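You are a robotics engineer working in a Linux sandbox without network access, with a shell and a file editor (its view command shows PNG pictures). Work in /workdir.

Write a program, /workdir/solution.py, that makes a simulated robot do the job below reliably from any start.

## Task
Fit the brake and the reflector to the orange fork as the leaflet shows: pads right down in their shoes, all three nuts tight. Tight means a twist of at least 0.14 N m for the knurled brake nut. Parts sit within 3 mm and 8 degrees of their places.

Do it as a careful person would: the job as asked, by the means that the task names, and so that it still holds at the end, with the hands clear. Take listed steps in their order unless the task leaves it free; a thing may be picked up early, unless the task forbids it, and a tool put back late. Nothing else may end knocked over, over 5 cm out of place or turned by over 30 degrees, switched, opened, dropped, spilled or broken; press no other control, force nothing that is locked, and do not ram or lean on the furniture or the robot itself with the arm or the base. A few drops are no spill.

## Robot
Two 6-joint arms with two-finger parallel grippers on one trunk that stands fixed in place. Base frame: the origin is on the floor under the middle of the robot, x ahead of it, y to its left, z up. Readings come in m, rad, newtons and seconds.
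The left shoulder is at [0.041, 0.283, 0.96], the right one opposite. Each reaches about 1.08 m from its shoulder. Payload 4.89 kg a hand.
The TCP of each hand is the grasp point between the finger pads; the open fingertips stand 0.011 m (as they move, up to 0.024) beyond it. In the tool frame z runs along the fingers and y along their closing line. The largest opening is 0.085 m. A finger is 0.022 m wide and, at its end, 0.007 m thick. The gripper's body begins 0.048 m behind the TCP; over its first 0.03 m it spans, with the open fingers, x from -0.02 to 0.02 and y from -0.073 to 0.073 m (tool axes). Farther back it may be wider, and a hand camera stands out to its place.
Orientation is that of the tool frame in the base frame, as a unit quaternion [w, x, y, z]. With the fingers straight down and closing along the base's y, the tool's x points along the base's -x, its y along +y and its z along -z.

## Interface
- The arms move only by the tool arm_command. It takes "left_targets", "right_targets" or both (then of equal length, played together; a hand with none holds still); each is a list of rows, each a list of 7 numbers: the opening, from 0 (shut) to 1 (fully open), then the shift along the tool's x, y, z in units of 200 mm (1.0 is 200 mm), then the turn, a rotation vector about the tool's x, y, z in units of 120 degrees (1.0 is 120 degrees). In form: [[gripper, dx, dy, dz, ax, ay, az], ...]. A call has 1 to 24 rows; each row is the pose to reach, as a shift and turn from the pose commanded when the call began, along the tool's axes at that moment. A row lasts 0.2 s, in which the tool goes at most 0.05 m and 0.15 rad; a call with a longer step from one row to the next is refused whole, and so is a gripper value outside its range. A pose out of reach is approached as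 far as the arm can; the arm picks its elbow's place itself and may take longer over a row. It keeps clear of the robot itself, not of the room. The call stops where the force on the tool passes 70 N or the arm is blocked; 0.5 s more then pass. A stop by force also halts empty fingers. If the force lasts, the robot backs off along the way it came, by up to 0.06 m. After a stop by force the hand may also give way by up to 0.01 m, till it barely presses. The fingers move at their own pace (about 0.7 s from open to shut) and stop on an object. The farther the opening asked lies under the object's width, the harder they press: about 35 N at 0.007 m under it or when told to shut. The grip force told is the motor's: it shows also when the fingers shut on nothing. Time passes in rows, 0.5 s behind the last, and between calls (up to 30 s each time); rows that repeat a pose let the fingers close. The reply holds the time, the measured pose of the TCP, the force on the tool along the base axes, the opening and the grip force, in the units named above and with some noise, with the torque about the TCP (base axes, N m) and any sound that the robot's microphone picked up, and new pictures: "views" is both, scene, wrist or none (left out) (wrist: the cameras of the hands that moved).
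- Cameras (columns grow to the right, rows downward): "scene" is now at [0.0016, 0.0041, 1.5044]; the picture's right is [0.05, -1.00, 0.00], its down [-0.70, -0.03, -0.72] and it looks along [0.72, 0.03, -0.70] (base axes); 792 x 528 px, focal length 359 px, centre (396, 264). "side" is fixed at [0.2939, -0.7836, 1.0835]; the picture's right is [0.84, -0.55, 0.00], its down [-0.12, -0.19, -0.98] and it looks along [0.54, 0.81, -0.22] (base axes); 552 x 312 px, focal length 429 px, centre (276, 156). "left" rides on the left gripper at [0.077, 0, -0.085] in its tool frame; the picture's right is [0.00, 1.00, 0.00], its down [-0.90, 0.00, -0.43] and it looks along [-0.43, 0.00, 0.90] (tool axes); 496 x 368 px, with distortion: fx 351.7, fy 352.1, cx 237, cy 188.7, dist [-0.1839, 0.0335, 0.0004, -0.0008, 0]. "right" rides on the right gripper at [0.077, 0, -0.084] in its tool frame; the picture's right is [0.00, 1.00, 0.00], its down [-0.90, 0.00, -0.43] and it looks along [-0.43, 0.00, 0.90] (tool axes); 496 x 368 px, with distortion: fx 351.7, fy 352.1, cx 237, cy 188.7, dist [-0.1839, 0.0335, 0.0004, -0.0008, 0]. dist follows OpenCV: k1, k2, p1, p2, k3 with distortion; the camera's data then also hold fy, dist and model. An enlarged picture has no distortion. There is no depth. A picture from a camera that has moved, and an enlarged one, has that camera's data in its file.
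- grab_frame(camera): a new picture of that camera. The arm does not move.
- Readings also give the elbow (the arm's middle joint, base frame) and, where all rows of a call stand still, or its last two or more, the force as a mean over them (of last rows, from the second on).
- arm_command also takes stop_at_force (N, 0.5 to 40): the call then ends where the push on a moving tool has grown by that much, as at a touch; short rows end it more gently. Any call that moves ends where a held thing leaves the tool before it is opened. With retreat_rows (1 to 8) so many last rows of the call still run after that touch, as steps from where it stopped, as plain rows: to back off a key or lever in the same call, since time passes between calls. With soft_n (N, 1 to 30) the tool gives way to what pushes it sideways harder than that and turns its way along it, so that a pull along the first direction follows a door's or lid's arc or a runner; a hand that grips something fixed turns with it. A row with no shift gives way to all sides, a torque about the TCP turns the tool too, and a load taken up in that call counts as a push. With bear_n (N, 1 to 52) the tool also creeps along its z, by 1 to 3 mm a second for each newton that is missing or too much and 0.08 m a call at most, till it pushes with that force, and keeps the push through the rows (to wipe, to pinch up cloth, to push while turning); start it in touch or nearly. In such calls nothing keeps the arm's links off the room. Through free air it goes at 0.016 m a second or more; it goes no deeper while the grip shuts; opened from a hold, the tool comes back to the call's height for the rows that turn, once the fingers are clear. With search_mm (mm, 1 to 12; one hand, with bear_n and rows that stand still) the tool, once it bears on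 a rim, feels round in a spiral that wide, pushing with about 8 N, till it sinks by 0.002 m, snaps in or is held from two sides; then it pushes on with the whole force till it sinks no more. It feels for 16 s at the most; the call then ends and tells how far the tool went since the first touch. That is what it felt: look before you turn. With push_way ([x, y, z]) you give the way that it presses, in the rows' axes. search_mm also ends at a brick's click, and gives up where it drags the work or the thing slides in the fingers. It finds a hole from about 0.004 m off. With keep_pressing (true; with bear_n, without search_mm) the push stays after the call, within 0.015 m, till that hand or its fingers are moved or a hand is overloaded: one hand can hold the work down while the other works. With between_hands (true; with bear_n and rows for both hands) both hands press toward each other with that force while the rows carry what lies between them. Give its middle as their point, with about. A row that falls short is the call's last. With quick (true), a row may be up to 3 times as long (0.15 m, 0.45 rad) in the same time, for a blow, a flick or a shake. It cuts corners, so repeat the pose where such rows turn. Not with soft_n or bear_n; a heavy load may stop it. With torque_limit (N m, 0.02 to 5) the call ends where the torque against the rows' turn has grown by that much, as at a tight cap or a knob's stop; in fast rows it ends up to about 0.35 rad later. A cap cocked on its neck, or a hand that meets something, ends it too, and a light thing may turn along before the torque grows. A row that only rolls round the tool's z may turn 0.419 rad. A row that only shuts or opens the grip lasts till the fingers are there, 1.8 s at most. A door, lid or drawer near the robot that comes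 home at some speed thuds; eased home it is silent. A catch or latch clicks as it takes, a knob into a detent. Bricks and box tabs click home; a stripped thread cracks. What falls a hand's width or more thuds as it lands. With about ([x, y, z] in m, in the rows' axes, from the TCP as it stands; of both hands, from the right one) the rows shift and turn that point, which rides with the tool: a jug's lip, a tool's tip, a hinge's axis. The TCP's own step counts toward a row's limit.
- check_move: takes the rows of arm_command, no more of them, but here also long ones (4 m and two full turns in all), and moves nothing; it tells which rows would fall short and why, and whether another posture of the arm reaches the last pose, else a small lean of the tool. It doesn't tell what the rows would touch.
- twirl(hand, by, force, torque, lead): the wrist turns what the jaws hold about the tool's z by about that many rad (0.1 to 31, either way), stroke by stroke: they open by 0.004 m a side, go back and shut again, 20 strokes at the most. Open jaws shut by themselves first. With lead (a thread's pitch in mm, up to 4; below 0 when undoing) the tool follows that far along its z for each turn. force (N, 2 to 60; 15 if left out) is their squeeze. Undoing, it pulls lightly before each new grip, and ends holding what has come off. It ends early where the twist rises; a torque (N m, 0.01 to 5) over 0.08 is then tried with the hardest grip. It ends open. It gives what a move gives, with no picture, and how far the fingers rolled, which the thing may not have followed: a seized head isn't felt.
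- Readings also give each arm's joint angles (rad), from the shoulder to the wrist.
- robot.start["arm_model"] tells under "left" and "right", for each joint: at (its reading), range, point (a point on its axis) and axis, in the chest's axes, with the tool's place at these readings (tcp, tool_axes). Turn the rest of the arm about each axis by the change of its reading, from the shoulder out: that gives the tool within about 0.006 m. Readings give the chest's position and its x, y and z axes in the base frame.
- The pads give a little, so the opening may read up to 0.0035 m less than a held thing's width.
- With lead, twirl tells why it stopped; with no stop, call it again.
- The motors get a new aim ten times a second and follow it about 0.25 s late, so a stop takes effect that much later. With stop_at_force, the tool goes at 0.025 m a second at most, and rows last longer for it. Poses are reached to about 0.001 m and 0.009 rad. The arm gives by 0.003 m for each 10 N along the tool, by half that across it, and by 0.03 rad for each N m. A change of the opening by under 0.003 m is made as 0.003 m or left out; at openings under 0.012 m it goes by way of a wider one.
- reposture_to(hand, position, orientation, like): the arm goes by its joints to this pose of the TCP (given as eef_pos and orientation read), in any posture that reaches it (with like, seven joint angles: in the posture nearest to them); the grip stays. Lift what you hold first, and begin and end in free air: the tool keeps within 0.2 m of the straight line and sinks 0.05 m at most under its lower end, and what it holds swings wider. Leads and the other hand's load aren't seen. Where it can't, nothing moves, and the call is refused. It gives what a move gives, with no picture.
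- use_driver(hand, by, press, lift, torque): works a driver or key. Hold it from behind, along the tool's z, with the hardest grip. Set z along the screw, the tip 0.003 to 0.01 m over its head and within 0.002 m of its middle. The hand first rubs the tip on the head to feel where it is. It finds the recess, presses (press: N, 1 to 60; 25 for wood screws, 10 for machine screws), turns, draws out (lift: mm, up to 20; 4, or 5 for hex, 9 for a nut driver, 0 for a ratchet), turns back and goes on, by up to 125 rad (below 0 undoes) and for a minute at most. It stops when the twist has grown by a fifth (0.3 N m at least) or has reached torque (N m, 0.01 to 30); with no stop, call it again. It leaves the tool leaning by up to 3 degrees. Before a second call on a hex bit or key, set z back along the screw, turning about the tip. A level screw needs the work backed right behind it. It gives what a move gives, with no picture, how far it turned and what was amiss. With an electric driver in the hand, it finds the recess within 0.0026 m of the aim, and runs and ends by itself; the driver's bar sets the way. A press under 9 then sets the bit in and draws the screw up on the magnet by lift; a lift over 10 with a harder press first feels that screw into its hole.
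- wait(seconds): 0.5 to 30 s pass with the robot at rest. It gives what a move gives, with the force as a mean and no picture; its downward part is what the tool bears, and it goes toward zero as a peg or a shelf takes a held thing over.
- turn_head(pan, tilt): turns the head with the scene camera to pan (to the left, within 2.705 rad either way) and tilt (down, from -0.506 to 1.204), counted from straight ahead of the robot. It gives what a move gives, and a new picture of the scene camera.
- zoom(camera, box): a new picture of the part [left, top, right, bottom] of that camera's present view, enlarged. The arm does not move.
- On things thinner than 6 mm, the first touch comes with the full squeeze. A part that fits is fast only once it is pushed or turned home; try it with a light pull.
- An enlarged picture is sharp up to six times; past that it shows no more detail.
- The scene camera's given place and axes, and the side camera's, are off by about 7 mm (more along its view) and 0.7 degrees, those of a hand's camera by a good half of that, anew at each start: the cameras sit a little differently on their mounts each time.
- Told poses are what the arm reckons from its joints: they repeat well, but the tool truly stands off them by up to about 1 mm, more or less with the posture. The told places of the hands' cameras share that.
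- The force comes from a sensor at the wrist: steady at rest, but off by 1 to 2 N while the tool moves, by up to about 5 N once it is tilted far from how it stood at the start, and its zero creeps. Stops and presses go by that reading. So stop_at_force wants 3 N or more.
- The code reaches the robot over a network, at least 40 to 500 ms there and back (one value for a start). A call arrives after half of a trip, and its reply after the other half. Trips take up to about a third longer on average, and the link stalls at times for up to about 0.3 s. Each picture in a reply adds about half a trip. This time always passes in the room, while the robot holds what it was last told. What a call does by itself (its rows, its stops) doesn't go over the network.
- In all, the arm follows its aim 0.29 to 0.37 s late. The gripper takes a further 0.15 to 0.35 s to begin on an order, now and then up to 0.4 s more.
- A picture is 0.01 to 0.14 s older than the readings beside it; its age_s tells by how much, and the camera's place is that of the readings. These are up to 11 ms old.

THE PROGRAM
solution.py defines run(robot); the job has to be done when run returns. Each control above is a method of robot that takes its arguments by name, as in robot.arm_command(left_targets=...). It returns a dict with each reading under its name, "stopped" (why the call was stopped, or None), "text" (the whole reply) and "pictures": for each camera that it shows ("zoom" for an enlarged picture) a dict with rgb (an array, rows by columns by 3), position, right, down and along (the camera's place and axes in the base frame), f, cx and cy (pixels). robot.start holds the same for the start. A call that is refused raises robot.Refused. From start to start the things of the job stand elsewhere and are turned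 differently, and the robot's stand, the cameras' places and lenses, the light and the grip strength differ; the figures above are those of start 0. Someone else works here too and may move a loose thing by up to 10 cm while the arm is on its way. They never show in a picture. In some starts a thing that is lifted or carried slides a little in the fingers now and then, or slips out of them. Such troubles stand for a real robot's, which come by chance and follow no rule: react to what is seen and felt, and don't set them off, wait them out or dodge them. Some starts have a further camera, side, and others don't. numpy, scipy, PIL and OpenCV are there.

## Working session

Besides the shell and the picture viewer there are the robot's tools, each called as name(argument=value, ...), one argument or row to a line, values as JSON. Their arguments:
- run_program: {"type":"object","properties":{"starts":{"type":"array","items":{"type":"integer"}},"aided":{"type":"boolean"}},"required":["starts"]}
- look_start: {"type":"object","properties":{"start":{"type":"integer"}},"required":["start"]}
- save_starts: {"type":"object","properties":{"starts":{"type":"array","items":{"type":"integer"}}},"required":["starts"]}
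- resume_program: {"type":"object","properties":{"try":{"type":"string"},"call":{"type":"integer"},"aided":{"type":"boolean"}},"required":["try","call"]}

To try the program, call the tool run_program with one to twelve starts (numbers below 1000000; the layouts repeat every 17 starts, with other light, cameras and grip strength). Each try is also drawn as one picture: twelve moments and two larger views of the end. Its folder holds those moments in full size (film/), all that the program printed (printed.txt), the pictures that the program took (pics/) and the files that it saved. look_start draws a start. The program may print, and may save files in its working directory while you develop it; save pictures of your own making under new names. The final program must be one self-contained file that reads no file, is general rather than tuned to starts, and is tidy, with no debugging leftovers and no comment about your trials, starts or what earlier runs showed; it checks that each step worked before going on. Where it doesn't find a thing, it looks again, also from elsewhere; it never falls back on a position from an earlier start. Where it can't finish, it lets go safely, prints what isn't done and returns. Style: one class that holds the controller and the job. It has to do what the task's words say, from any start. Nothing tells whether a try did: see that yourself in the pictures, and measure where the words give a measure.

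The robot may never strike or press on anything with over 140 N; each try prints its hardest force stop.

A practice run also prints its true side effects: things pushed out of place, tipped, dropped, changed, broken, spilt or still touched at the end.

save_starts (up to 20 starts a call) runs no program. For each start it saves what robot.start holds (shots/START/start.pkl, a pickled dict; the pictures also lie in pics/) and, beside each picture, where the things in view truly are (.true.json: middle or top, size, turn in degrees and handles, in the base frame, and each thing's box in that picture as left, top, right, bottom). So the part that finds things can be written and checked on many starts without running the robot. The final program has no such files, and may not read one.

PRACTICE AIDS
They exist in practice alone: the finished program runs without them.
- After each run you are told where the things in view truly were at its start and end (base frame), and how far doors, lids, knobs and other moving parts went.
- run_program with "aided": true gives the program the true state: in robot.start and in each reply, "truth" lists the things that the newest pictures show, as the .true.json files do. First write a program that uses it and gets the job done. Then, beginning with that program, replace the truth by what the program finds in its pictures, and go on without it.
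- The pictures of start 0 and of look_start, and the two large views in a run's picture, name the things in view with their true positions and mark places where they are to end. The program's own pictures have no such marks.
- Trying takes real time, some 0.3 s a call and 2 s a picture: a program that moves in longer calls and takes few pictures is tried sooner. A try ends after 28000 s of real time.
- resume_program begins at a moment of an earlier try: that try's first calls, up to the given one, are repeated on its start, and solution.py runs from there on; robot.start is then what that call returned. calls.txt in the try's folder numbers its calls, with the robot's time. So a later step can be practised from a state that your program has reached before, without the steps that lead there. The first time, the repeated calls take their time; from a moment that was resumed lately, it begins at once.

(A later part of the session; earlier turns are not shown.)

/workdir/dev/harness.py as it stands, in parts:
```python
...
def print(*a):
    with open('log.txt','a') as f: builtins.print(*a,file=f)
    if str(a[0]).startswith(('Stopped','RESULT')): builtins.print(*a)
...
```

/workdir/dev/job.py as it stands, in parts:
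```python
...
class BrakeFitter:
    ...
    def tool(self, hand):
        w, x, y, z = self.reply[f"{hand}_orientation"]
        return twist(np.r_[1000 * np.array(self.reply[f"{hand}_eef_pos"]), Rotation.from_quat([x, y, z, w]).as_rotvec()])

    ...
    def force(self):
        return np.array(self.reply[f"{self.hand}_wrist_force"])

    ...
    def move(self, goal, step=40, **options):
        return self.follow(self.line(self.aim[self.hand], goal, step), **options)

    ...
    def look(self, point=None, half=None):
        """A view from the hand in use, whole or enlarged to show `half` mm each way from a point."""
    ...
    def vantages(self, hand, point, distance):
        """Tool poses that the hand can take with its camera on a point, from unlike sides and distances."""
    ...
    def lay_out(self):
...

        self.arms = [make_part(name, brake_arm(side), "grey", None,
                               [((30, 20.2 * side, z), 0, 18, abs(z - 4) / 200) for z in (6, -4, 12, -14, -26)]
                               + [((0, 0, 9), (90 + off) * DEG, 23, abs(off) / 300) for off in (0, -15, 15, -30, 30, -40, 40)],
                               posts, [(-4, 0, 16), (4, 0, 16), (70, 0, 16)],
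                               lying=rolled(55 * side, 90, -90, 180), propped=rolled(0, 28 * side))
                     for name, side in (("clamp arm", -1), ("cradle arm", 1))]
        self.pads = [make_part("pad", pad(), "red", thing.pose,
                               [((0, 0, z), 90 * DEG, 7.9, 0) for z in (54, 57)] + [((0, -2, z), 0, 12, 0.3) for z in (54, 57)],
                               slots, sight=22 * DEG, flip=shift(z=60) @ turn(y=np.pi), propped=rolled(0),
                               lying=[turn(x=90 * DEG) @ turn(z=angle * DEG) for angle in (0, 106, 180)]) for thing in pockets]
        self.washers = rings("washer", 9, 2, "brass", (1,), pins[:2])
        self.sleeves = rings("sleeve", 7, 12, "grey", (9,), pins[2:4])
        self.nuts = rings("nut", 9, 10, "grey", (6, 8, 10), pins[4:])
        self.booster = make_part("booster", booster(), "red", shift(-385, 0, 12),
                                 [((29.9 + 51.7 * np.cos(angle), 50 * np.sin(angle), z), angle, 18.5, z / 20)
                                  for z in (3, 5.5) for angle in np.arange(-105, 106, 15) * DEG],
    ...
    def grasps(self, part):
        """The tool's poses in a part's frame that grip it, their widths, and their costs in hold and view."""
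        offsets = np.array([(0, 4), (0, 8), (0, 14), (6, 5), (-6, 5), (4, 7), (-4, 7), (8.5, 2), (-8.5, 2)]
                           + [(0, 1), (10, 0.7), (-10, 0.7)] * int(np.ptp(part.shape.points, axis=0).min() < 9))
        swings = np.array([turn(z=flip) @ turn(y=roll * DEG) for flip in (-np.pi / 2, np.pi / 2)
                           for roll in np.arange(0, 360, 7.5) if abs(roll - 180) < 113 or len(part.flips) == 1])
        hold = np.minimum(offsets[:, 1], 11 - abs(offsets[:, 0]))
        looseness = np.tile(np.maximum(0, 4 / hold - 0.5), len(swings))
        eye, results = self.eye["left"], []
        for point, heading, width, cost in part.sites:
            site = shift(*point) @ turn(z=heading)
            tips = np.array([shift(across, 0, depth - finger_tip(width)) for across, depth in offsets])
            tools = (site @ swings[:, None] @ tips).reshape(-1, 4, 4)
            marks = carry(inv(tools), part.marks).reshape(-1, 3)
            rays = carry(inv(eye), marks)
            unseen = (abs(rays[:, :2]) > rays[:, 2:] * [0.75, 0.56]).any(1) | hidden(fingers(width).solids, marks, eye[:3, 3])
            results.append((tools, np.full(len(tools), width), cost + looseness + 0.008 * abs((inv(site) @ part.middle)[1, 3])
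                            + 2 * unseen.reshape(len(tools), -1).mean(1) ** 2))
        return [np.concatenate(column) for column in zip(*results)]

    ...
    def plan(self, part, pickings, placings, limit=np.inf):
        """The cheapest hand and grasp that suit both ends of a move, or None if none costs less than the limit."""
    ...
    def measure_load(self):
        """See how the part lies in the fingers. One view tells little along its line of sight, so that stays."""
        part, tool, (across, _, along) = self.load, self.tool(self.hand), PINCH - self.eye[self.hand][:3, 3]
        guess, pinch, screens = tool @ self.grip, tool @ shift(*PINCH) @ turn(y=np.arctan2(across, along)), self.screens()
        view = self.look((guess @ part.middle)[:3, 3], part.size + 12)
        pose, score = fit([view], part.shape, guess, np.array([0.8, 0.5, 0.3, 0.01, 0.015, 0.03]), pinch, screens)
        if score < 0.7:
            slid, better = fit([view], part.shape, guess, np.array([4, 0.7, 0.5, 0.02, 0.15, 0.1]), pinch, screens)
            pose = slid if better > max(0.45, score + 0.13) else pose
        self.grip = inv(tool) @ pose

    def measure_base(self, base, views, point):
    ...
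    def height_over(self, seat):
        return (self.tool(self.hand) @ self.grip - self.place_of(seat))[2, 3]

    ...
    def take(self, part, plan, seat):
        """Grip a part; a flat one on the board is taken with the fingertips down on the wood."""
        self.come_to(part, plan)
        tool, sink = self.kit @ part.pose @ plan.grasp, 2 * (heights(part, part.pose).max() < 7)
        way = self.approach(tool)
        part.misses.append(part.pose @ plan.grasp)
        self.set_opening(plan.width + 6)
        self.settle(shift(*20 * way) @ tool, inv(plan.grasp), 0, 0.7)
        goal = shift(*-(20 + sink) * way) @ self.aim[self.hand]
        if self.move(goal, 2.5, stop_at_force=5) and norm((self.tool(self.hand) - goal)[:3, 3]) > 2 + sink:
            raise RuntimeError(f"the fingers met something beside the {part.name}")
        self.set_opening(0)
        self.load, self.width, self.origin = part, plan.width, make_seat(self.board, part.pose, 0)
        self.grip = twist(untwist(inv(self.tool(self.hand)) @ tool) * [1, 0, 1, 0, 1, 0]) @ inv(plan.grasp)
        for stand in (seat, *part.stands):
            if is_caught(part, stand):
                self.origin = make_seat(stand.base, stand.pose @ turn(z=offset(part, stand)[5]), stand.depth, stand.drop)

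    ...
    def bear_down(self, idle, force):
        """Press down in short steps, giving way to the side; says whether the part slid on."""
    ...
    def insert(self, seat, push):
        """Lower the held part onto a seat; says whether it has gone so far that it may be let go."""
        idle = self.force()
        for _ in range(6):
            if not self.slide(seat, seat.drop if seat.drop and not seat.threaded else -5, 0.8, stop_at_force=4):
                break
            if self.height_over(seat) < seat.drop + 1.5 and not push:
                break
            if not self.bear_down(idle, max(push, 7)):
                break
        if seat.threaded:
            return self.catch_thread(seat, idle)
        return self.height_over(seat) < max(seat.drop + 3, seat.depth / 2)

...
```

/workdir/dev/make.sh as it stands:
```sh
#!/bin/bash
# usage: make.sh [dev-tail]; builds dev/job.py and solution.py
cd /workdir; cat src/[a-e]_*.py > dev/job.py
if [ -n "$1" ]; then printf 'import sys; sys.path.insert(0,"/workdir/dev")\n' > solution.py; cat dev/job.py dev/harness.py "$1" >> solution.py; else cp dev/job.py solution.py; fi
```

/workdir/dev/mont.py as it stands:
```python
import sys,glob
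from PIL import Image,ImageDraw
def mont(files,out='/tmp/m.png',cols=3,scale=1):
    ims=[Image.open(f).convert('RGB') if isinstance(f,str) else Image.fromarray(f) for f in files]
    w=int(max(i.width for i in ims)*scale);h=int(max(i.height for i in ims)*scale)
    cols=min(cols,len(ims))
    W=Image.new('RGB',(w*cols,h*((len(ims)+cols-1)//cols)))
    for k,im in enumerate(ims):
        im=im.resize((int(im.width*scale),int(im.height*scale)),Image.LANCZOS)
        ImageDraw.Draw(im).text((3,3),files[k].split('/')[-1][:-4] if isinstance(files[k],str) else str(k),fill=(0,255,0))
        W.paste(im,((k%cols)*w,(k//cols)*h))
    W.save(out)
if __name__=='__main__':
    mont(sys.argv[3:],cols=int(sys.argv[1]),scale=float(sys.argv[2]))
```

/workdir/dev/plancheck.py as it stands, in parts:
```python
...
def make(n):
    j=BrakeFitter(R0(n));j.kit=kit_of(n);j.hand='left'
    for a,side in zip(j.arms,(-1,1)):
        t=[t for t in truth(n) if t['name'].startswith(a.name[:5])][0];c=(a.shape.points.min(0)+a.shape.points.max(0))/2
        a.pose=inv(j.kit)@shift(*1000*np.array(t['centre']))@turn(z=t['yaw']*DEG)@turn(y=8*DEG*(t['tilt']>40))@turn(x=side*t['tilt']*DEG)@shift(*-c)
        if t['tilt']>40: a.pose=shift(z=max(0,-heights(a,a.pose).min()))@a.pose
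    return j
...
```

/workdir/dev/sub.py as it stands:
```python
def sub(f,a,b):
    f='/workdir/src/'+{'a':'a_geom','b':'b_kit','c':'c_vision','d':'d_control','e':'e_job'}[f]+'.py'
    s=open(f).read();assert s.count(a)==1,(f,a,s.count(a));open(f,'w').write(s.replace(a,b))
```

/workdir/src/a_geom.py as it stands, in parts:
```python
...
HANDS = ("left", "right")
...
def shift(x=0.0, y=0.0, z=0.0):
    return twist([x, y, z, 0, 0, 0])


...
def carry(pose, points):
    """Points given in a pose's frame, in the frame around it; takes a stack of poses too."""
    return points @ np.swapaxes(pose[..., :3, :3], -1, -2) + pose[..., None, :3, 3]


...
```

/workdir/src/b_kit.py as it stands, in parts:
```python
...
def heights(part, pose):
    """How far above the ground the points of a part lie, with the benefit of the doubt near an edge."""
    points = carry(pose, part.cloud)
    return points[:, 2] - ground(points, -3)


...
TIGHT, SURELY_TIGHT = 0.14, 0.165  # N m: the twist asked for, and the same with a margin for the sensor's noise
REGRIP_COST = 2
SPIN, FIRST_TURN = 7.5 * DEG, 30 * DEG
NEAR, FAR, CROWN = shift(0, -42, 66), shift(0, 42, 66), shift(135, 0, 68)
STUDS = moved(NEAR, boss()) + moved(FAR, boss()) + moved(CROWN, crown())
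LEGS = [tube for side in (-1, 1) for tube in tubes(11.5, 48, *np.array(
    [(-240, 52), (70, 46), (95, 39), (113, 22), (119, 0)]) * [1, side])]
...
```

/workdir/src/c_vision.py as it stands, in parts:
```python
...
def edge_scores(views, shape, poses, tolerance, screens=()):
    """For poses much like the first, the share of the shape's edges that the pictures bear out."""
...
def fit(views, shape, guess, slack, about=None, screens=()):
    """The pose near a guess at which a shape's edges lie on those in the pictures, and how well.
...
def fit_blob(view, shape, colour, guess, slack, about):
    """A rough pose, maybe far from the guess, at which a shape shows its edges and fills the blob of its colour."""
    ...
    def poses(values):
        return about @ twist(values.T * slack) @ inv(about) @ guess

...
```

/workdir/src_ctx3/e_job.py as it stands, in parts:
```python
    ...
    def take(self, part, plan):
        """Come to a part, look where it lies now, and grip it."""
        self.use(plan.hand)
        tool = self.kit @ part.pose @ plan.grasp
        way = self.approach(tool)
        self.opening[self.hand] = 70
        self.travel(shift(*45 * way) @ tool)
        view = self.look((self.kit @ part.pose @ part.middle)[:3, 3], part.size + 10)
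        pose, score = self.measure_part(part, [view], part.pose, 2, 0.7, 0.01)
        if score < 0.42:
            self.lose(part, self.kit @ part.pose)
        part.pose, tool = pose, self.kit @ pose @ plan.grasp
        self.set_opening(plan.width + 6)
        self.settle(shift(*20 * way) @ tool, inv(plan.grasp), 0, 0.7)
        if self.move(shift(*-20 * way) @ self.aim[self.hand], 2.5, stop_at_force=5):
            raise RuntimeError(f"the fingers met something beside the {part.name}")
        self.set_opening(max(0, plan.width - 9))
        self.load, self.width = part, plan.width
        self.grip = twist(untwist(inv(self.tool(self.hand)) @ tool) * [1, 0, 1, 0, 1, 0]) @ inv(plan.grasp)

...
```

```bash
cd /workdir/dev; cat dbg3.py; python3 - <<'E'
from sub import sub
sub('c','''    return poses(differential_evolution(costs, [(-3, 3)] * 6, "randtobest1bin", 60, tol=0, seed=0, polish=False,
                                        x0=np.zeros(6), vectorized=True, updating="deferred").x)''',
'''    return poses(differential_evolution(costs, [(-3, 3)] * 6, strategy="randtobest1bin", maxiter=60, tol=0, seed=0,
                                        polish=False, x0=np.zeros(6), vectorized=True, updating="deferred").x)''')
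E
./make.sh; time python3 mlcheck.py
```

```text
from off import *
def ld(f):
    V,shape,guess,slack,about,screens=pickle.load(open(f'/workdir/runs/{f}.pkl','rb'))
    for v in V: v.image=cv2.GaussianBlur(np.log(v.rgb.astype('f4')+25),(0,0),.7)
    return V,shape,guess,slack,about,screens
if __name__=='__main__':
  A=[];B=[]
  for f in sys.argv[1:]:
    V,shape,guess,slack,about,screens=ld(f);v=V[0];T,q=fit(V,shape,guess,slack,about,screens)
    k=visible(v,shape,T,screens);uv=project(v,carry(T,shape.points[k]));h=edge_hits(v,shape,k,T[None],.4)[0]
    c=(uv.min(0)+uv.max(0))/2;a=(c-[45,70]).astype(int).clip(0);U=4
    im=cv2.resize((255*(v.rgb/255.)**.6).astype('u1')[a[1]:a[1]+140,a[0]:a[0]+90],None,fx=U,fy=U,interpolation=cv2.INTER_CUBIC);A.append(im.copy())
    e=cv2.resize(np.uint8(edge_distances(v).min(0)==0)[a[1]:a[1]+140,a[0]:a[0]+90],None,fx=U,fy=U,interpolation=0)>0;im[e]=im[e]*.4+150
    for (x,y),s in zip((uv-a+.5)*U,h): cv2.circle(im,(int(x),int(y)),3,(0,255,0) if s>.5 else (0,0,255),-1)
    B.append(im)
  mont(A+B,cols=len(A),scale=1)
5_start125/f031    pad 1 guess 1.8/-0 A 1.0/-1 B0 1.0/-3 B 1.0/-2 q 0.57 0.57 gain -0.01 0.00 1s
5_start215/f017    cla 1 guess 1.0/-0 A 1.9/0 B0 2.5/0 B 2.2/0 q 0.60 0.66 gain 0.06 0.06 1s
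5_start33/f130     ref 1 guess 0.8/0 A 0.6/0 B0 3.4/3 B 3.3/3 q 0.47 0.27 gain -0.21 -0.20 1s
5_start53/f115     nut 1 guess 3.5/0 A 1.6/0 B0 0.6/-3 B 0.6/-4 q 0.44 0.72 gain 0.27 0.31 1s
7_start28/f186     was 1 guess 1.1/-0 A 1.7/-0 B0 2.3/-3 B 2.3/-3 q 0.45 0.75 gain 0.33 0.29 1s
7_start39/f041     cla 1 guess 0.5/1 A 1.3/0 B0 1.5/0 B 1.3/0 q 0.53 0.52 gain -0.01 -0.01 1s
7_start39/f253     pad 1 guess 0.7/0 A 0.9/1 B0 0.8/1 B 0.9/1 q 0.62 0.61 gain -0.01 -0.01 1s
7_start45/f336     pad 1 guess 16.3/-0 A 16.5/1 B0 10.0/5 B 10.1/5 q 0.35 0.39 gain 0.11 0.12 1s
8_start179/f045    pad 1 guess 0.3/-1 A 0.5/-0 B0 0.5/2 B 0.5/2 q 0.52 0.52 gain -0.00 0.01 1s
8_start21/f070     cra 1 guess 1.2/1 A 1.5/1 B0 1.9/-1 B 1.5/-0 q 0.52 0.38 gain -0.15 -0.11 1s
8_start21/f077     pad 1 guess 0.9/0 A 0.2/-0 B0 0.2/8 B 0.3/8 q 0.46 0.45 gain -0.02 -0.03 1s
8_start21/f120     pad 1 guess 0.4/1 A 0.4/0 B0 1.0/7 B 1.2/7 q 0.47 0.35 gain -0.06 -0.10 1s
8_start21/f217     ref 1 guess 0.2/-1 A 0.4/-1 B0 3.4/-2 B 3.2/-2 q 0.47 0.41 gain -0.06 -0.06 1s
8_start48/f091     pad 1 guess 0.4/-18 A 0.5/-17 B0 1.0/-10 B 0.7/-10 q 0.45 0.48 gain 0.02 0.04 1s
8_start48/f094     pad 0 guess 0.5/-17 A 0.5/-17 B0 1.3/-9 B 0.9/-9 q 0.39 0.43 gain 0.04 0.06 1s
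8_start48/f097     pad 0 guess 0.5/-16 A 0.1/-16 B0 0.4/-21 B 0.2/-20 q 0.38 0.27 gain -0.09 -0.09 1s
8_start48/f100     pad 0 guess 0.8/-15 A 0.6/-15 B0 0.2/-10 B 0.3/-10 q 0.39 0.44 gain 0.02 0.04 1s
8_start48/f103     pad 0 guess 1.4/-15 A 1.4/-15 B0 0.8/-18 B 0.9/-18 q 0.40 0.38 gain -0.04 -0.01 1s
8_start48/f106     pad 0 guess 1.7/-14 A 1.2/-15 B0 0.5/-16 B 0.5/-16 q 0.40 0.35 gain -0.05 -0.02 1s
8_start48/f111     pad 0 guess 2.8/-14 A 1.2/-15 B0 0.4/-7 B 0.6/-6 q 0.31 0.50 gain 0.17 0.21 1s
8_start48/f117     pad 0 guess 2.9/-3 A 2.5/-2 B0 0.7/-3 B 0.8/-3 q 0.51 0.59 gain 0.07 0.10 1s
8_start48/f174     pad 1 guess 2.4/0 A 3.2/-0 B0 1.5/5 B 1.7/5 q 0.29 0.44 gain 0.09 0.16 1s
8_start48/f177     pad 0 guess 3.9/1 A 3.6/0 B0 2.5/5 B 2.5/4 q 0.32 0.43 gain 0.10 0.11 1s
8_start48/f180     pad 0 guess 2.5/0 A 2.1/-1 B0 1.3/5 B 1.3/5 q 0.31 0.41 gain 0.06 0.12 1s
8_start48/f183     pad 0 guess 2.1/0 A 1.3/-1 B0 0.2/-2 B 0.6/-2 q 0.36 0.36 gain -0.03 0.06 1s
8_start48/f186     pad 0 guess 3.0/0 A 1.2/-0 B0 1.2/-1 B 1.3/-1 q 0.32 0.53 gain 0.25 0.20 1s
8_start48/f189     pad 0 guess 1.8/-0 A 0.8/-1 B0 0.3/5 B 0.5/5 q 0.43 0.47 gain -0.05 0.05 1s
8_start48/f194     pad 0 guess 11.5/0 A 10.9/-2 B0 9.2/4 B 9.1/6 q 0.44 0.56 gain 0.13 0.11 1s
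8_start48/f238     pad 1 guess 1.0/2 A 1.2/1 B0 0.7/3 B 1.0/2 q 0.41 0.42 gain 0.01 0.01 1s
8_start53/f082     pad 1 guess 0.7/-0 A 0.9/-0 B0 0.4/0 B 0.7/0 q 0.49 0.49 gain -0.04 -0.03 1s
8_start67/f052     pad 1 guess 2.3/0 A 1.3/0 B0 1.6/-1 B 1.4/-2 q 0.44 0.60 gain -0.10 0.21 1s
8_start67/f055     pad 0 guess 1.3/0 A 1.1/-1 B0 0.7/-1 B 0.2/-2 q 0.45 0.50 gain 0.01 0.02 1s
8_start67/f069     pad 0 guess 4.2/-3 A 4.4/-3 B0 3.8/-2 B 3.9/-2 q 0.21 0.55 gain 0.33 0.31 1s
8_start79/f057     pad 1 guess 0.2/0 A 0.5/-1 B0 0.5/1 B 0.4/1 q 0.50 0.55 gain 0.05 0.05 1s
real	0m15.491s
user	0m27.573s
sys	0m0.255s
```

View /tmp/m.png

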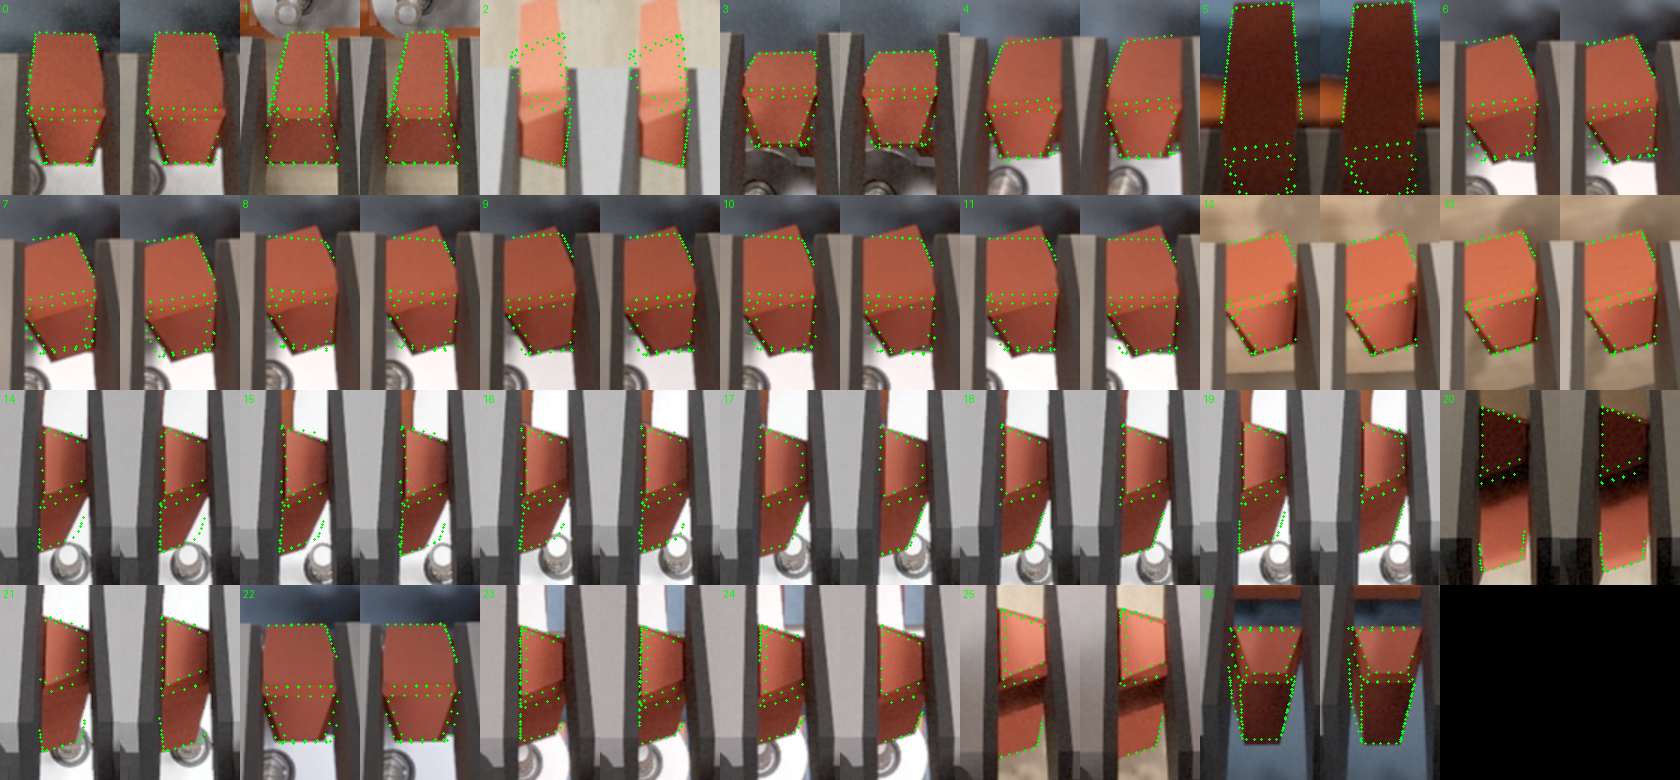

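```bash
cd /workdir; cp -r src src_ctx9a; cd dev; python3 - <<'E'
from sub import sub
sub('e','''        view = self.look((guess @ part.middle)[:3, 3], part.size + 12)
        pose, score = fit([view], part.shape, guess, np.array([0.8, 0.5, 0.3, 0.01, 0.015, 0.03]), pinch, screens)
        if score < 0.7:
            slid, better = fit([view], part.shape, guess, np.array([4, 0.7, 0.5, 0.02, 0.15, 0.1]), pinch, screens)
            pose = slid if better > max(0.45, score + 0.13) else pose
        self.grip = inv(tool) @ pose
''','''        view = self.look((guess @ part.middle)[:3, 3], part.size + 12)
        slid = fit_blob(view, part.shape, part.colour, guess, np.array([2.5, 0.6, 0.5, 0.03, 0.17, 0.13]), pinch)
        poses = np.array([fit([view], part.shape, pose, np.array([0.8, 0.6, 0.3, 0.01, 0.02, 0.03]), pinch, screens)[0]
                          for pose in (guess, slid)])
        gain = min(way * np.diff(edge_scores([view], part.shape, poses[::way], 0.4, screens))[0] for way in (1, -1))
        self.grip = inv(tool) @ poses[int(gain > 0.05)]
''')
sub('e','''        return self.height_over(seat) < max(seat.drop + 3, seat.depth / 2)''','''        return -4 < self.height_over(seat) < max(seat.drop + 3, seat.depth / 2)''')
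sub('e','''((0, -2, z), 0, 12, 0.3)''','''((0, -3.5, z), 0, 12, 0.3)''')
E
cat off.py plancheck.py dropcheck.py w1.py
```

```text
# offline helpers
import sys,os,pickle,json,time; sys.path.insert(0,'/workdir/dev')
import job; from job import *
from mont import mont
np.set_printoptions(precision=2,suppress=True,linewidth=170)
def old(run,hand):
    S=[p for p in pickle.load(open(f'/workdir/runs/{run}/shots.pkl','rb')) if p['hand']==hand and 'dist' not in p]
    x=np.load(f'/workdir/runs/{run}/cal_{hand}.npy')*[1000,1000,1000,1,1,1];out=[]
    for p in S:
        v=make_view(p,twist(x));v.tag=p['tag'];out.append(v)
    return out
def truth(start): return json.load(open(f'/workdir/shots/{start%17}/pics/000_scene.true.json'))['things']
def draw(view,items,up=1.5,crop=25,screens=()):
    im=cv2.resize((255*(view.rgb/255.)**.75).astype('u1'),None,fx=up,fy=up,interpolation=cv2.INTER_CUBIC);U=[np.zeros((0,2))]
    for n,(m,T) in enumerate(items):
        k=visible(view,m,T,screens);uv=(project(view,carry(T,m.points[k]))+.5)*up-.5;U.append(uv)
        for u,v in uv: cv2.circle(im,(int(u*16),int(v*16)),12,[(0,255,0),(0,255,255),(255,0,255)][n%3],-1,cv2.LINE_AA,4)
    U=np.vstack(U)
    if crop and len(U):
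        a=np.maximum(U.min(0)-crop,0).astype(int);b=np.maximum(U.max(0)+crop,1).astype(int);im=im[a[1]:b[1],a[0]:b[0]]
    return im
def euler(T): return Rotation.from_matrix(T[:3,:3]).as_euler('ZYX',degrees=True)
from PIL import Image
def pic(f,mount=np.eye(4)):
    d=json.load(open(f[:-4]+'.json'));d['rgb']=np.array(Image.open(f).convert('RGB'));return make_view(d,mount)
import glob,re
class R0:
    def __init__(s,n): s.start=pickle.load(open(f'/workdir/shots/{n%17}/start.pkl','rb'))
def states(run,n): return sorted(int(re.search(r'state(\d+)',f)[1]) for f in glob.glob(f'/workdir/runs/{run}_start{n}/state*.pkl'))
def load(run,n,c=None):
    j=BrakeFitter(R0(n));c=c or states(run,n)[0];d,parts,_,_=pickle.load(open(f'/workdir/runs/{run}_start{n}/state{c}.pkl','rb'));j.__dict__.update(d)
    for p,(p.pose,p.fitted,p.last_seen,held) in zip(j.parts,parts): pass
    return j
def zooms(run,n,c0,c1):
    return [f for f in sorted(glob.glob(f'/workdir/runs/{run}_start{n}/pics/*_zoom.png')) if c0<=int(os.path.basename(f).split('_')[0])<=c1]
from off import *
def kit_of(n):
    b=[t for t in truth(n) if t['name']=='brake booster'][0]['centre']
    return shift(1000*b[0],1000*b[1]-344,739)@turn(z=-np.pi/2)
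def txt(s,part,r,start):
    if r.cost==np.inf: return 'NONE'
    t=f'{r.cost:.2f} {r.hand[0]} w{r.width} {r.seat.base.name} '
    for T in (s.kit@start@r.turned@r.grasp,s.kit@pose_on(r.seat)@r.spin@r.grasp):
        t+=f'[l{np.degrees(np.arccos(-T[2,2].clip(-1,1))):.0f} az{np.degrees(np.arctan2(T[1,2],T[0,2])):.0f} c{T[2,0]:.1f} sp{reach(r.hand,T):.0f}]'
    return t+str(np.round(carry(r.grasp,PINCH[None])[0]))
def make(n):
    j=BrakeFitter(R0(n));j.kit=kit_of(n);j.hand='left'
    for a,side in zip(j.arms,(-1,1)):
        t=[t for t in truth(n) if t['name'].startswith(a.name[:5])][0];c=(a.shape.points.min(0)+a.shape.points.max(0))/2
        a.pose=inv(j.kit)@shift(*1000*np.array(t['centre']))@turn(z=t['yaw']*DEG)@turn(y=8*DEG*(t['tilt']>40))@turn(x=side*t['tilt']*DEG)@shift(*-c)
        if t['tilt']>40: a.pose=shift(z=max(0,-heights(a,a.pose).min()))@a.pose
    return j
def solve(j,part,seat,out):
    for _ in range(6):
        t=time.time()
        r=j.route(part,seat)
        if r is None: out(f'  {part.name:11s} NO GRIP {time.time()-t:.0f}s');return False
        out(f'  {part.name:11s} '+txt(j,part,r,part.pose)+f' {time.time()-t:.0f}s');part.pose=pose_on(r.seat);j.hand=r.hand
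        if r.seat is seat: return True
def one(n):
    j=make(n);L=[f'START {n} {j.kit[:3,3]}']
    for part,seat in j.steps():
        if is_on(part,seat): continue
        solve(j,part,seat,L.append);part.pose=pose_on(seat)
        if seat.threaded:
            t=time.time();r=j.plan_strokes(part,seat);T=j.kit@part.pose@r.grasp;j.hand=r.hand
            L.append(f'     strokes {r.hand} swing {r.swing/DEG:.0f} lean {np.degrees(np.arccos(-T[2,2].clip(-1,1))):.0f} az {np.degrees(np.arctan2(T[1,2],T[0,2])):.0f} camz {T[2,0]:.1f} spare {reach(r.hand,T):.0f} {time.time()-t:.0f}s')
    return '\n'.join(L)
if __name__=='__main__':
    from multiprocessing import Pool
    for r in Pool(os.cpu_count()).imap(one,list(map(int,sys.argv[1:])) or range(17)): print(r,flush=True)
from plancheck import *
def case(n,k,seed):
    rng=np.random.default_rng(seed*1000+k*17+n);j=make(n);st=j.steps()
    for part,seat in st[:k]: part.pose=pose_on(seat)
    part,seat=st[k];home=part.pose[:2,3].copy();L=[0,3] if len(part.lying)==4 else range(len(part.lying));li=L[seed%len(L)]
    while 1:
        xy=home+(pose_on(seat)[:2,3]-home)*rng.uniform(0,1)+rng.normal(size=2)*25
        P=shift(*xy,ground(np.r_[xy,0],0))@turn(z=rng.uniform(0,6.3))@part.lying[li]
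        if j.part_clearance(part,P,j.obstacles(part))>.5 and abs(heights(part,P).min())<1: break
    part.pose=P;return j,part,seat,li
def one(a):
    n,k,seed=a;j,part,seat,li=case(*a);P=part.pose;L=[];t=time.time();ok=solve(j,part,seat,L.append)
    return (n,k),ok,len(L),time.time()-t,f's{seed} lie{li} {np.round((P@part.middle)[:2,3]).astype(int).tolist()} hd{np.degrees(np.arctan2(*(P@inv(part.lying[li]))[1::-1,0])):.0f}'
if __name__=='__main__':
    from multiprocessing import Pool
    ev=lambda s:list(map(int,s.split(',')))
    for key,g in itertools.groupby(Pool(2).imap(one,list(itertools.product(ev(sys.argv[1]),ev(sys.argv[2]),range(int(sys.argv[3]))))),lambda r:r[0]):
        g=list(g);print(key,'steps',[r[2] for r in g if r[1]],f'max {max(r[3] for r in g):.0f}s','FAIL',[r[4] for r in g if not r[1]],flush=True)
def washer(j):
    r=j.robot.grab_frame(camera=j.hand)
    T=[t for t in _things(r) if 'washer' in t['name'] and not(abs(t['centre'][0]-.977)<.005 and t['centre'][2]>.81)]
    return (carry(inv(j.kit),1000*np.array([T[0]['centre']]))[0],T[0].get('yaw')) if T else (None,None)
def trial(j,w,lean,d,sink,opening=0,az=0,drag=None,pre=24):
    j.opening[j.hand]=70
    j.inspect(w.pose[:3,3],50,1,220);t0=washer(j);w.pose=shift(*t0[0]-[0,0,1])
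    views=j.inspect(w.pose[:3,3],30,2,170)
    w.pose=shift(*j.measure_part(w,views,w.pose,2,1,0)[0][:3,3])
    L=leaning(lean*DEG,az*DEG);way=np.array([np.cos(az*DEG),np.sin(az*DEG),0]);corner=shift(11,0,-finger_tip(18))
    tool=shift(*(j.kit@w.pose)[:3,3]+d*way)@L@corner
    j.travel(shift(z=40)@tool);v=j.look((j.kit@w.pose)[:3,3],20);w.pose=j.measure_part(w,[v],w.pose,.6,.1,0)[0];P=(j.kit@w.pose)[:3,3]
    tool=shift(*P+d*way)@L@corner
    j.set_opening(pre if drag is None else 0)
    j.settle(shift(z=8)@tool,inv(tool)@j.kit@w.pose,0,.4);idle=j.force()
    j.move(shift(z=-12)@j.aim[j.hand],1,stop_at_force=3)
    def st(): c=(j.tool(j.hand)@inv(corner))[:3,3]-P;return f'[d {c@way:.1f} z {c[2]:.1f} F {(j.force()-idle)[2]:.0f}]'
    a=st()
    if sink: j.move(shift(z=-sink)@j.aim[j.hand])
    b=st()
    if drag is not None:
        drag=(drag-w.pose[:3,3])*[1,1,0];print('RESULT drag',drag,b)
        j.move(shift(*(j.kit[:3,:3]@drag))@j.aim[j.hand],10);w.pose=shift(*drag)@w.pose;j.move(shift(z=40)@j.aim[j.hand]);return True
    try: j.play([(j.aim[j.hand],opening)])
    except RuntimeError as e: pass
    c=st();g=[j.gap(j.hand)];here=j.aim[j.hand]
    try:
        if g[-1]>10:
            j.move(shift(z=15)@here,5);g.append(j.gap(j.hand))
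            j.move(shift(-60,0,100)@here);j.move(shift(z=10)@here);g.append(j.gap(j.hand));t1=washer(j);j.move(shift(z=3)@here,3)
        else: t1=washer(j)
    except RuntimeError as e: t1=washer(j);g.append(-1)
    print(f'RESULT lean {lean} d {d} sink {sink} op {opening}: {a}{b}{c} gaps',np.round(g,1),t1[0] if t1[0] is None else np.round(t1[0]-t0[0]),t0[1],t1[1])
    try: j.set_opening(26)
    except RuntimeError: j.set_opening(26)
    j.move(shift(z=40)@j.aim[j.hand]);return True
def run(robot):
    j=begin(robot,'028_start179/state292.pkl');j.hand='left';j.take_bearings(0);j.opening['left']=85
    w=j.washers[1];j.washers[0].pose=FAR@shift(z=16);p=washer(j)[0];w.pose=shift(*p[:2],p[2]-1)
    for g in ((-130,-92),(-225,-95),(-225,-135)): trial(j,w,30,-6,4,drag=np.array([*g,0.]))
    for a in TRIALS:
        if not trial(j,w,*a): break
TRIALS=[(l,d,1.5) for l in (45,60) for d in (-1,0,1,2)]+[(0,-11,1.5),(20,-1,1.5),(20,1,1.5),(32,0,1.5),(32,1,1.5)]
```

```bash
cd /workdir/runs; ls -d 029* 03*; grep -h RESULT 03*_start179/log.txt 029*/log.txt | cut -c1-220
```

```text
029_start179
030_start179
031_start179
032_start179
RESULT [-35.74 -83.68   0.05]
RESULT    1 1.1 0.0 [0.6 2.8 8.4]
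RESULT    2 1.1 0.0 [1.  2.7 6.5]
RESULT    3 1.1 0.0 [1.9 0.9 5. ]
RESULT    5 1.2 0.0 [0.6 1.5 2.1]
RESULT lean 0 ac 0 press 6 op 0 d 0 {}: roll 0.1 z -0.5 -0.6 1.1 F 0.7 7.1 9.0 gaps [ 0. -1.] 1.3 [-36. -84.   0.] [ 1. -0. -0.] 180
RESULT lean 20 ac 11 press 6 op 0 d -2 {}: roll -0.1 z -0.4 -0.5 1.0 F -0.2 5.7 6.5 gaps [ 0. -1.] 12.5 [-35. -84.   0.] [1. 1. 0.] 180
RESULT lean 30 ac 11 press 6 op 0 d 0 {}: roll -0.1 z -0.5 -0.7 1.0 F 1.0 6.0 7.7 gaps [ 0. -1.] 12.2 [-34. -83.   0.] [0. 0. 0.] 180
RESULT lean 30 ac 11 press 6 op 0 d -1.5 {}: roll -0.1 z -0.6 -0.7 0.6 F 0.7 5.1 6.8 gaps [ 0. -1.] 12.1 [-34. -83.   0.] [ 1. -0. -0.] 180
RESULT lean 45 ac 11 press 6 op 0 d 0 {}: roll -0.2 z -0.7 -0.6 1.0 F 1.6 4.2 6.5 gaps [ 0. -1.] 12.3 [-30. -83.   0.] [-0. -2. -0.] 180
RESULT lean 45 ac 11 press 6 op 0 d 1 {}: roll 0.2 z -0.6 -0.5 -0.8 F 0.5 3.9 4.0 gaps [0. 0.] 18.1 [-30. -85.   0.] [-0. -7. -0.] 180
RESULT lean 45 ac 11 press 6 op 0 d -1 {}: roll 0.0 z -0.6 -0.5 -0.5 F 1.0 6.1 5.9 gaps [17.6 17.6 17.6] 21.8 [-30. -92.   0.] [ 1. -0. 12.] 180
RESULT lean 52 ac 11 press 6 op 0 d 1 {}: roll 0.1 z -0.7 -0.9 -0.8 F 0.3 4.1 3.8 gaps [ 0. -1.] 12.7 [-30. -91.   0.] [ -5. -22.  -0.] 180
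RESULT lean 52 ac 11 press 6 op 0 d 2 {}: roll -0.2 z 12.7 8.5 7.5 F -6.0 -4.0 -7.5 gaps [0. 0.] 17.9 [ -35. -113.    0.] [0. 0. 0.] 180
RESULT drag [-94.45  -7.4    0.  ] [d -5.5 z 2.3 F 6]
RESULT drag [-106.01   -4.76    0.  ] [d -5.6 z 2.7 F 7]
RESULT drag [-28.92 -42.58   0.  ] [d -5.9 z 2.5 F 7]
RESULT lean 45 d -1 sink 1.5 op 0: [d -0.7 z 0.2 F 1][d -0.7 z 0.3 F 4][d -0.5 z 0.2 F 3] gaps [0.] [ 0. 10.  0.] 113.0 117.0
RESULT lean 45 d 0 sink 1.5 op 0: [d -0.0 z 0.1 F 1][d -0.1 z -0.0 F 4][d -0.4 z 0.0 F 4] gaps [0.] [ 1. 17.  0.] 117.0 163.0
RESULT lean 45 d 1 sink 1.5 op 0: [d 0.7 z 0.9 F 1][d 0.7 z 0.9 F 4][d 0.8 z 1.0 F 4] gaps [17.2 17.2 17.2] [ 2. -0.  8.] 163.0 163.0
RESULT lean 45 d 2 sink 1.5 op 0: [d 2.2 z 0.9 F 1][d 2.1 z 0.8 F 4][d 2.2 z 1.0 F 4] gaps [17.2 17.2 17.2] [ 0. -0.  8.] 163.0 164.0
RESULT lean 60 d -1 sink 1.5 op 0: [d -1.9 z 0.8 F 0][d -2.0 z 0.9 F 5][d -2.2 z 0.5 F 4] gaps [0.] [1. 7. 0.] 164.0 167.0
RESULT lean 60 d 0 sink 1.5 op 0: [d -1.0 z 3.6 F 0][d -1.1 z 3.2 F 1][d -1.1 z 3.1 F 0] gaps [0.] [0. 0. 0.] 167.0 167.0
RESULT lean 60 d 1 sink 1.5 op 0: [d 0.2 z 7.7 F 0][d 0.3 z 6.9 F 2][d 0.1 z 5.9 F -1] gaps [0.] [0. 0. 0.] 167.0 167.0
RESULT lean 60 d 2 sink 1.5 op 0: [d 1.4 z 7.5 F -2][d 1.4 z 7.2 F 0][d 1.7 z 6.0 F -2] gaps [0.] [0. 1. 0.] 167.0 167.0
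RESULT lean 0 d -11 sink 1.5 op 0: [d -11.9 z 7.8 F -5][d -11.7 z 7.8 F -1][d -11.5 z 6.6 F -3] gaps [0.] [0. 1. 0.] 167.0 167.0
RESULT lean 20 d -1 sink 1.5 op 0: [d -1.2 z 2.4 F -1][d -1.1 z 2.5 F 4][d -1.1 z 2.5 F 4] gaps [0.] [3. 1. 0.] 167.0 167.0
RESULT lean 20 d 1 sink 1.5 op 0: [d 1.3 z 3.1 F 1][d 1.4 z 3.1 F 3][d 1.2 z 2.5 F 3] gaps [0.] [ 1. -0. -0.] 168.0 168.0
RESULT lean 32 d 0 sink 1.5 op 0: [d -0.1 z 0.7 F 1][d -0.1 z 0.7 F 4][d -0.1 z 0.9 F 4] gaps [17.2 17.2 17.2] [ 0. -0.  8.] 168.0 168.0
RESULT lean 32 d 1 sink 1.5 op 0: [d 1.1 z 0.9 F 1][d 1.1 z 0.9 F 5][d 0.8 z 1.1 F 4] gaps [17.2 17.2 17.2] [ 0. -0.  8.] 167.0 167.0
RESULT [-35.74 -83.68   0.05]
RESULT lean 0 ac 0 press 0 op 0 {}: roll 0.1 z -0.6 -0.6 1.3 F 1.1 1.1 3.9 gaps [ 0. -1.] 12.4 [-36. -84.   0.] [-1.  0.  0.] 180
RESULT lean 0 ac 0 press 0 op 16 {}: roll 0.0 z -0.7 -0.7 0.1 F 0.8 0.8 2.2 gaps [17.2 16.4 16. ] 1.8 [-37. -84.   0.] [ 1. -0. -0.] 180
RESULT lean 0 ac 0 press 6 op 0 {}: roll 0.0 z -0.8 -0.8 -0.5 F 0.8 7.8 8.2 gaps [17.6 -1. ] 21.3 [-36. -84.   0.] [0. 0. 0.] 180
RESULT lean 0 ac 0 press 6 op 16 {}: roll 0.0 z -0.7 -0.8 -0.5 F 0.9 6.2 8.0 gaps [17.6 -1. ] 2.2 [-36. -84.   0.] [0. 0. 0.] 180
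RESULT lean 0 ac 0 press 0 op 0 {'bear_n': 6}: roll -0.1 z -0.5 -0.5 1.3 F 0.1 0.1 5.4 gaps [ 0. -1.] 11.7 [-36. -84.   0.] [0. 0. 0.] 180
RESULT lean 0 ac 0 press 14 op 0 {}: roll 0.0 z -0.6 -0.7 1.3 F 0.1 13.9 15.7 gaps [ 0. -1.] 2.3 [-36. -84.   0.] [ 1. -0. -0.] 180
RESULT lean 0 ac 0 press -1 op 16 {}: roll -0.2 z -0.7 0.4 1.2 F 0.2 -0.4 1.9 gaps [16. 16. 16.] 0.2 [-35. -84.   0.] [ 1. -0. -0.] 180
RESULT lean 0 ac 0 press -1 op 0 {}: roll -0.0 z -0.7 0.2 1.4 F 0.6 -0.2 2.4 gaps [ 0. -1.] 12.2 [-34. -84.   0.] [0. 0. 0.] 180
RESULT lean 8 ac -5 press 3 op 0 {}: roll -0.0 z 1.6 1.6 2.1 F -0.6 4.5 6.9 gaps [ 0. -1.] 11.5 [-34. -84.   0.] [ 1. -0. -0.] 180
RESULT lean 15 ac -7 press 3 op 0 {}: roll 0.0 z 4.1 4.1 4.1 F 1.1 4.7 4.6 gaps [ 0. -1.] 12.5 [-33. -84.   0.] [0. 0. 0.] 180
```

```bash
cd /workdir/dev; python3 - <<'E'
from sub import sub
sub('e','''        offsets = np.array([(0, 4), (0, 8), (0, 14), (6, 5), (-6, 5), (4, 7), (-4, 7), (8.5, 2), (-8.5, 2)]
                           + [(0, 1), (10, 0.7), (-10, 0.7)] * int(np.ptp(part.shape.points, axis=0).min() < 9))
''','''        thickness = np.ptp(part.shape.points, axis=0).min()
        holds = HOLDS + CORNER_HOLDS * int(thickness < 9) + TIP_HOLDS * int(3 < thickness < 9)
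''')
sub('e','''        hold = np.minimum(offsets[:, 1], 11 - abs(offsets[:, 0]))
        looseness = np.tile(np.maximum(0, 4 / hold - 0.5), len(swings))
''','''        looseness = np.tile([cost for _, _, cost in holds], len(swings))
''')
sub('e','''for across, depth in offsets])''','''for across, depth, _ in holds])''')
sub('b','''REGRIP_COST = 2
''','''REGRIP_COST = 2
# Where on the finger pads a part may be held: across them, how far from their tips, and at what cost.
HOLDS = [(0, 4, 0.5), (0, 8, 0), (0, 14, 0), (6, 5, 0.3), (-6, 5, 0.3), (4, 7, 0.07), (-4, 7, 0.07), (8.5, 2, 1.5), (-8.5, 2, 1.5)]
TIP_HOLDS, CORNER_HOLDS = [(0, 1, 3.5)], [(11.2, 1.4, 4), (-11.2, 1.4, 4)]
''')
sub('e','''        tool, sink = self.kit @ part.pose @ plan.grasp, 2 * (heights(part, part.pose).max() < 7)
''','''        tool = self.kit @ part.pose @ plan.grasp
''')
sub('e','''        goal = shift(*-(20 + sink) * way) @ self.aim[self.hand]
        if self.move(goal, 2.5, stop_at_force=5) and norm((self.tool(self.hand) - goal)[:3, 3]) > 2 + sink:
            raise RuntimeError(f"the fingers met something beside the {part.name}")
''','''        goal, idle = shift(*-20 * way) @ self.aim[self.hand], self.force()
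        if self.move(goal, 2.5, stop_at_force=5) and norm((self.tool(self.hand) - goal)[:3, 3]) > 2:
            raise RuntimeError(f"the fingers met something beside the {part.name}")
        if heights(part, part.pose).max() < 7:
            self.bear_down(idle, 3)
''')
E
./make.sh; time python3 dropcheck.py 0,5,11 7 8
```

```text
(0, 7) steps [1, 1, 1, 1, 1, 1, 1] max 7s FAIL ['s0 lie0 [2, -57] hd6']
(5, 7) steps [1, 1, 1, 1, 1, 1] max 6s FAIL ['s5 lie0 [-17, -36] hd37', 's7 lie0 [14, -45] hd-117']
(11, 7) steps [1, 1, 1, 1, 1, 1, 1] max 5s FAIL ['s2 lie0 [-12, -41] hd-156']
real	1m12.648s
user	2m21.944s
sys	0m0.266s
```

```bash
cd /workdir/dev; cat > cover.py <<'E'
from plancheck import *
for n in (0,16,11):
    j=make(n);print('layout',n,j.kit[:3,3])
    for dist in (170,250):
        for y in (130,90,38,-50,-130,-200,-280):
            print(dist,f'{y:5d}',' '.join('%d%d'%tuple(len(list(j.vantages(h,carry(j.kit,np.array([[x,y,10.]]))[0],dist))) for h in HANDS) for x in range(-500,501,50)))
E
python3 cover.py
```

```text
layout 0 [885. -35. 739.]
170   130 00 00 00 00 00 00 00 00 00 00 00 00 00 00 00 00 00 00 00 00 00
170    90 00 00 00 10 20 10 10 10 11 01 00 00 00 01 01 01 01 01 00 00 00
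170    38 00 00 10 20 30 30 21 11 20 10 00 01 00 00 01 03 04 02 01 00 00
170   -50 00 00 10 20 50 30 51 21 20 11 23 02 02 01 02 04 03 04 02 01 01
170  -130 10 20 40 52 51 50 40 31 22 33 26 24 16 26 26 25 29 08 08 06 06
170  -200 21 31 61 52 31 52 60 52 44 45 47 46 46 37 26 25 28 18 29 29 09
170  -280 25 45 64 74 85 95 95 95 95 66 67 59 59 59 59 59 49 59 59 59 29
250   130 00 00 00 00 20 20 30 30 31 32 22 12 02 03 03 02 02 00 00 00 00
250    90 00 00 10 20 40 51 61 61 61 53 43 13 13 04 05 04 03 01 01 01 01
250    38 00 10 21 31 52 62 71 62 62 64 44 34 16 17 17 16 15 03 03 02 01
250   -50 11 21 32 52 62 84 95 84 84 87 67 48 48 29 49 28 27 27 17 06 04
250  -130 22 32 43 64 74 84 94 96 96 98 69 69 49 49 49 49 39 29 29 19 18
250  -200 22 33 54 64 74 84 95 95 96 96 69 69 59 59 49 49 49 49 39 39 19
250  -280 25 45 64 64 74 85 95 95 95 66 68 59 59 59 59 49 49 59 69 59 39
layout 16 [935. 165. 739.]
170   130 00 00 00 00 00 00 00 00 00 00 00 00 00 00 00 00 00 00 00 00 00
170    90 00 00 00 10 20 10 10 10 10 00 00 00 10 00 00 01 01 01 00 00 00
170    38 00 00 00 20 30 20 10 10 10 10 00 00 00 10 11 12 03 01 00 00 00
170   -50 00 00 20 20 50 30 50 20 20 10 31 11 11 21 11 13 13 14 02 01 01
170  -130 10 30 60 70 80 50 40 30 20 32 33 42 54 65 75 65 36 15 26 26 06
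170  -200 30 50 60 60 60 80 51 42 42 52 63 64 85 77 46 45 45 37 39 39 29
170  -280 30 50 70 71 93 94 93 94 95 95 95 95 96 76 69 59 59 59 59 49 49
250   130 00 00 00 00 20 20 20 30 30 30 20 20 11 13 23 12 02 00 00 00 00
250    90 00 00 10 10 30 40 50 50 50 50 41 31 22 13 24 34 13 01 01 01 01
250    38 00 10 20 30 50 60 70 60 60 61 42 41 33 35 35 25 24 22 12 01 01
250   -50 00 20 50 60 60 71 91 81 81 81 82 74 66 57 77 57 46 36 26 25 24
250  -130 20 40 60 70 71 92 92 92 94 94 94 95 85 88 78 59 59 49 49 39 27
250  -200 30 50 61 71 82 92 93 94 94 94 94 96 96 97 69 69 59 49 49 49 48
250  -280 30 51 62 74 84 94 94 94 94 95 95 95 96 86 69 59 59 59 49 49 48
layout 11 [985.  15. 739.]
170   130 00 00 00 00 00 00 00 00 00 00 00 00 00 00 00 00 00 00 00 00 00
170    90 00 00 00 10 20 00 00 00 00 00 00 00 00 00 00 00 02 01 00 00 00
170    38 00 00 00 10 10 10 10 10 10 10 00 01 00 00 01 02 02 01 00 00 00
170   -50 00 00 10 20 50 10 30 10 10 10 12 02 02 11 01 02 01 04 02 01 01
170  -130 10 20 40 50 50 50 40 31 21 33 24 23 36 36 45 15 07 07 08 06 06
170  -200 20 30 50 40 41 82 60 52 44 55 67 58 58 38 24 24 36 06 08 09 09
170  -280 21 32 62 74 84 94 94 95 95 96 86 69 69 59 57 48 47 39 29 19 19
250   130 00 00 00 00 20 20 20 20 20 21 11 11 11 02 02 02 02 00 00 00 00
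250    90 00 00 00 00 20 30 40 40 30 31 22 12 02 03 04 03 02 00 00 00 00
250    38 00 00 10 10 30 40 50 50 50 42 22 22 05 05 05 04 03 01 01 01 01
250   -50 00 10 30 40 51 61 72 61 62 63 65 56 36 06 26 26 15 15 05 04 03
250  -130 20 30 41 52 72 82 92 85 85 85 87 68 58 58 48 29 29 29 19 19 07
250  -200 21 31 52 62 73 84 94 94 95 96 88 78 69 59 49 49 49 29 29 29 18
250  -280 21 32 63 64 74 84 94 95 95 96 96 69 69 59 49 49 49 49 39 29 28
```

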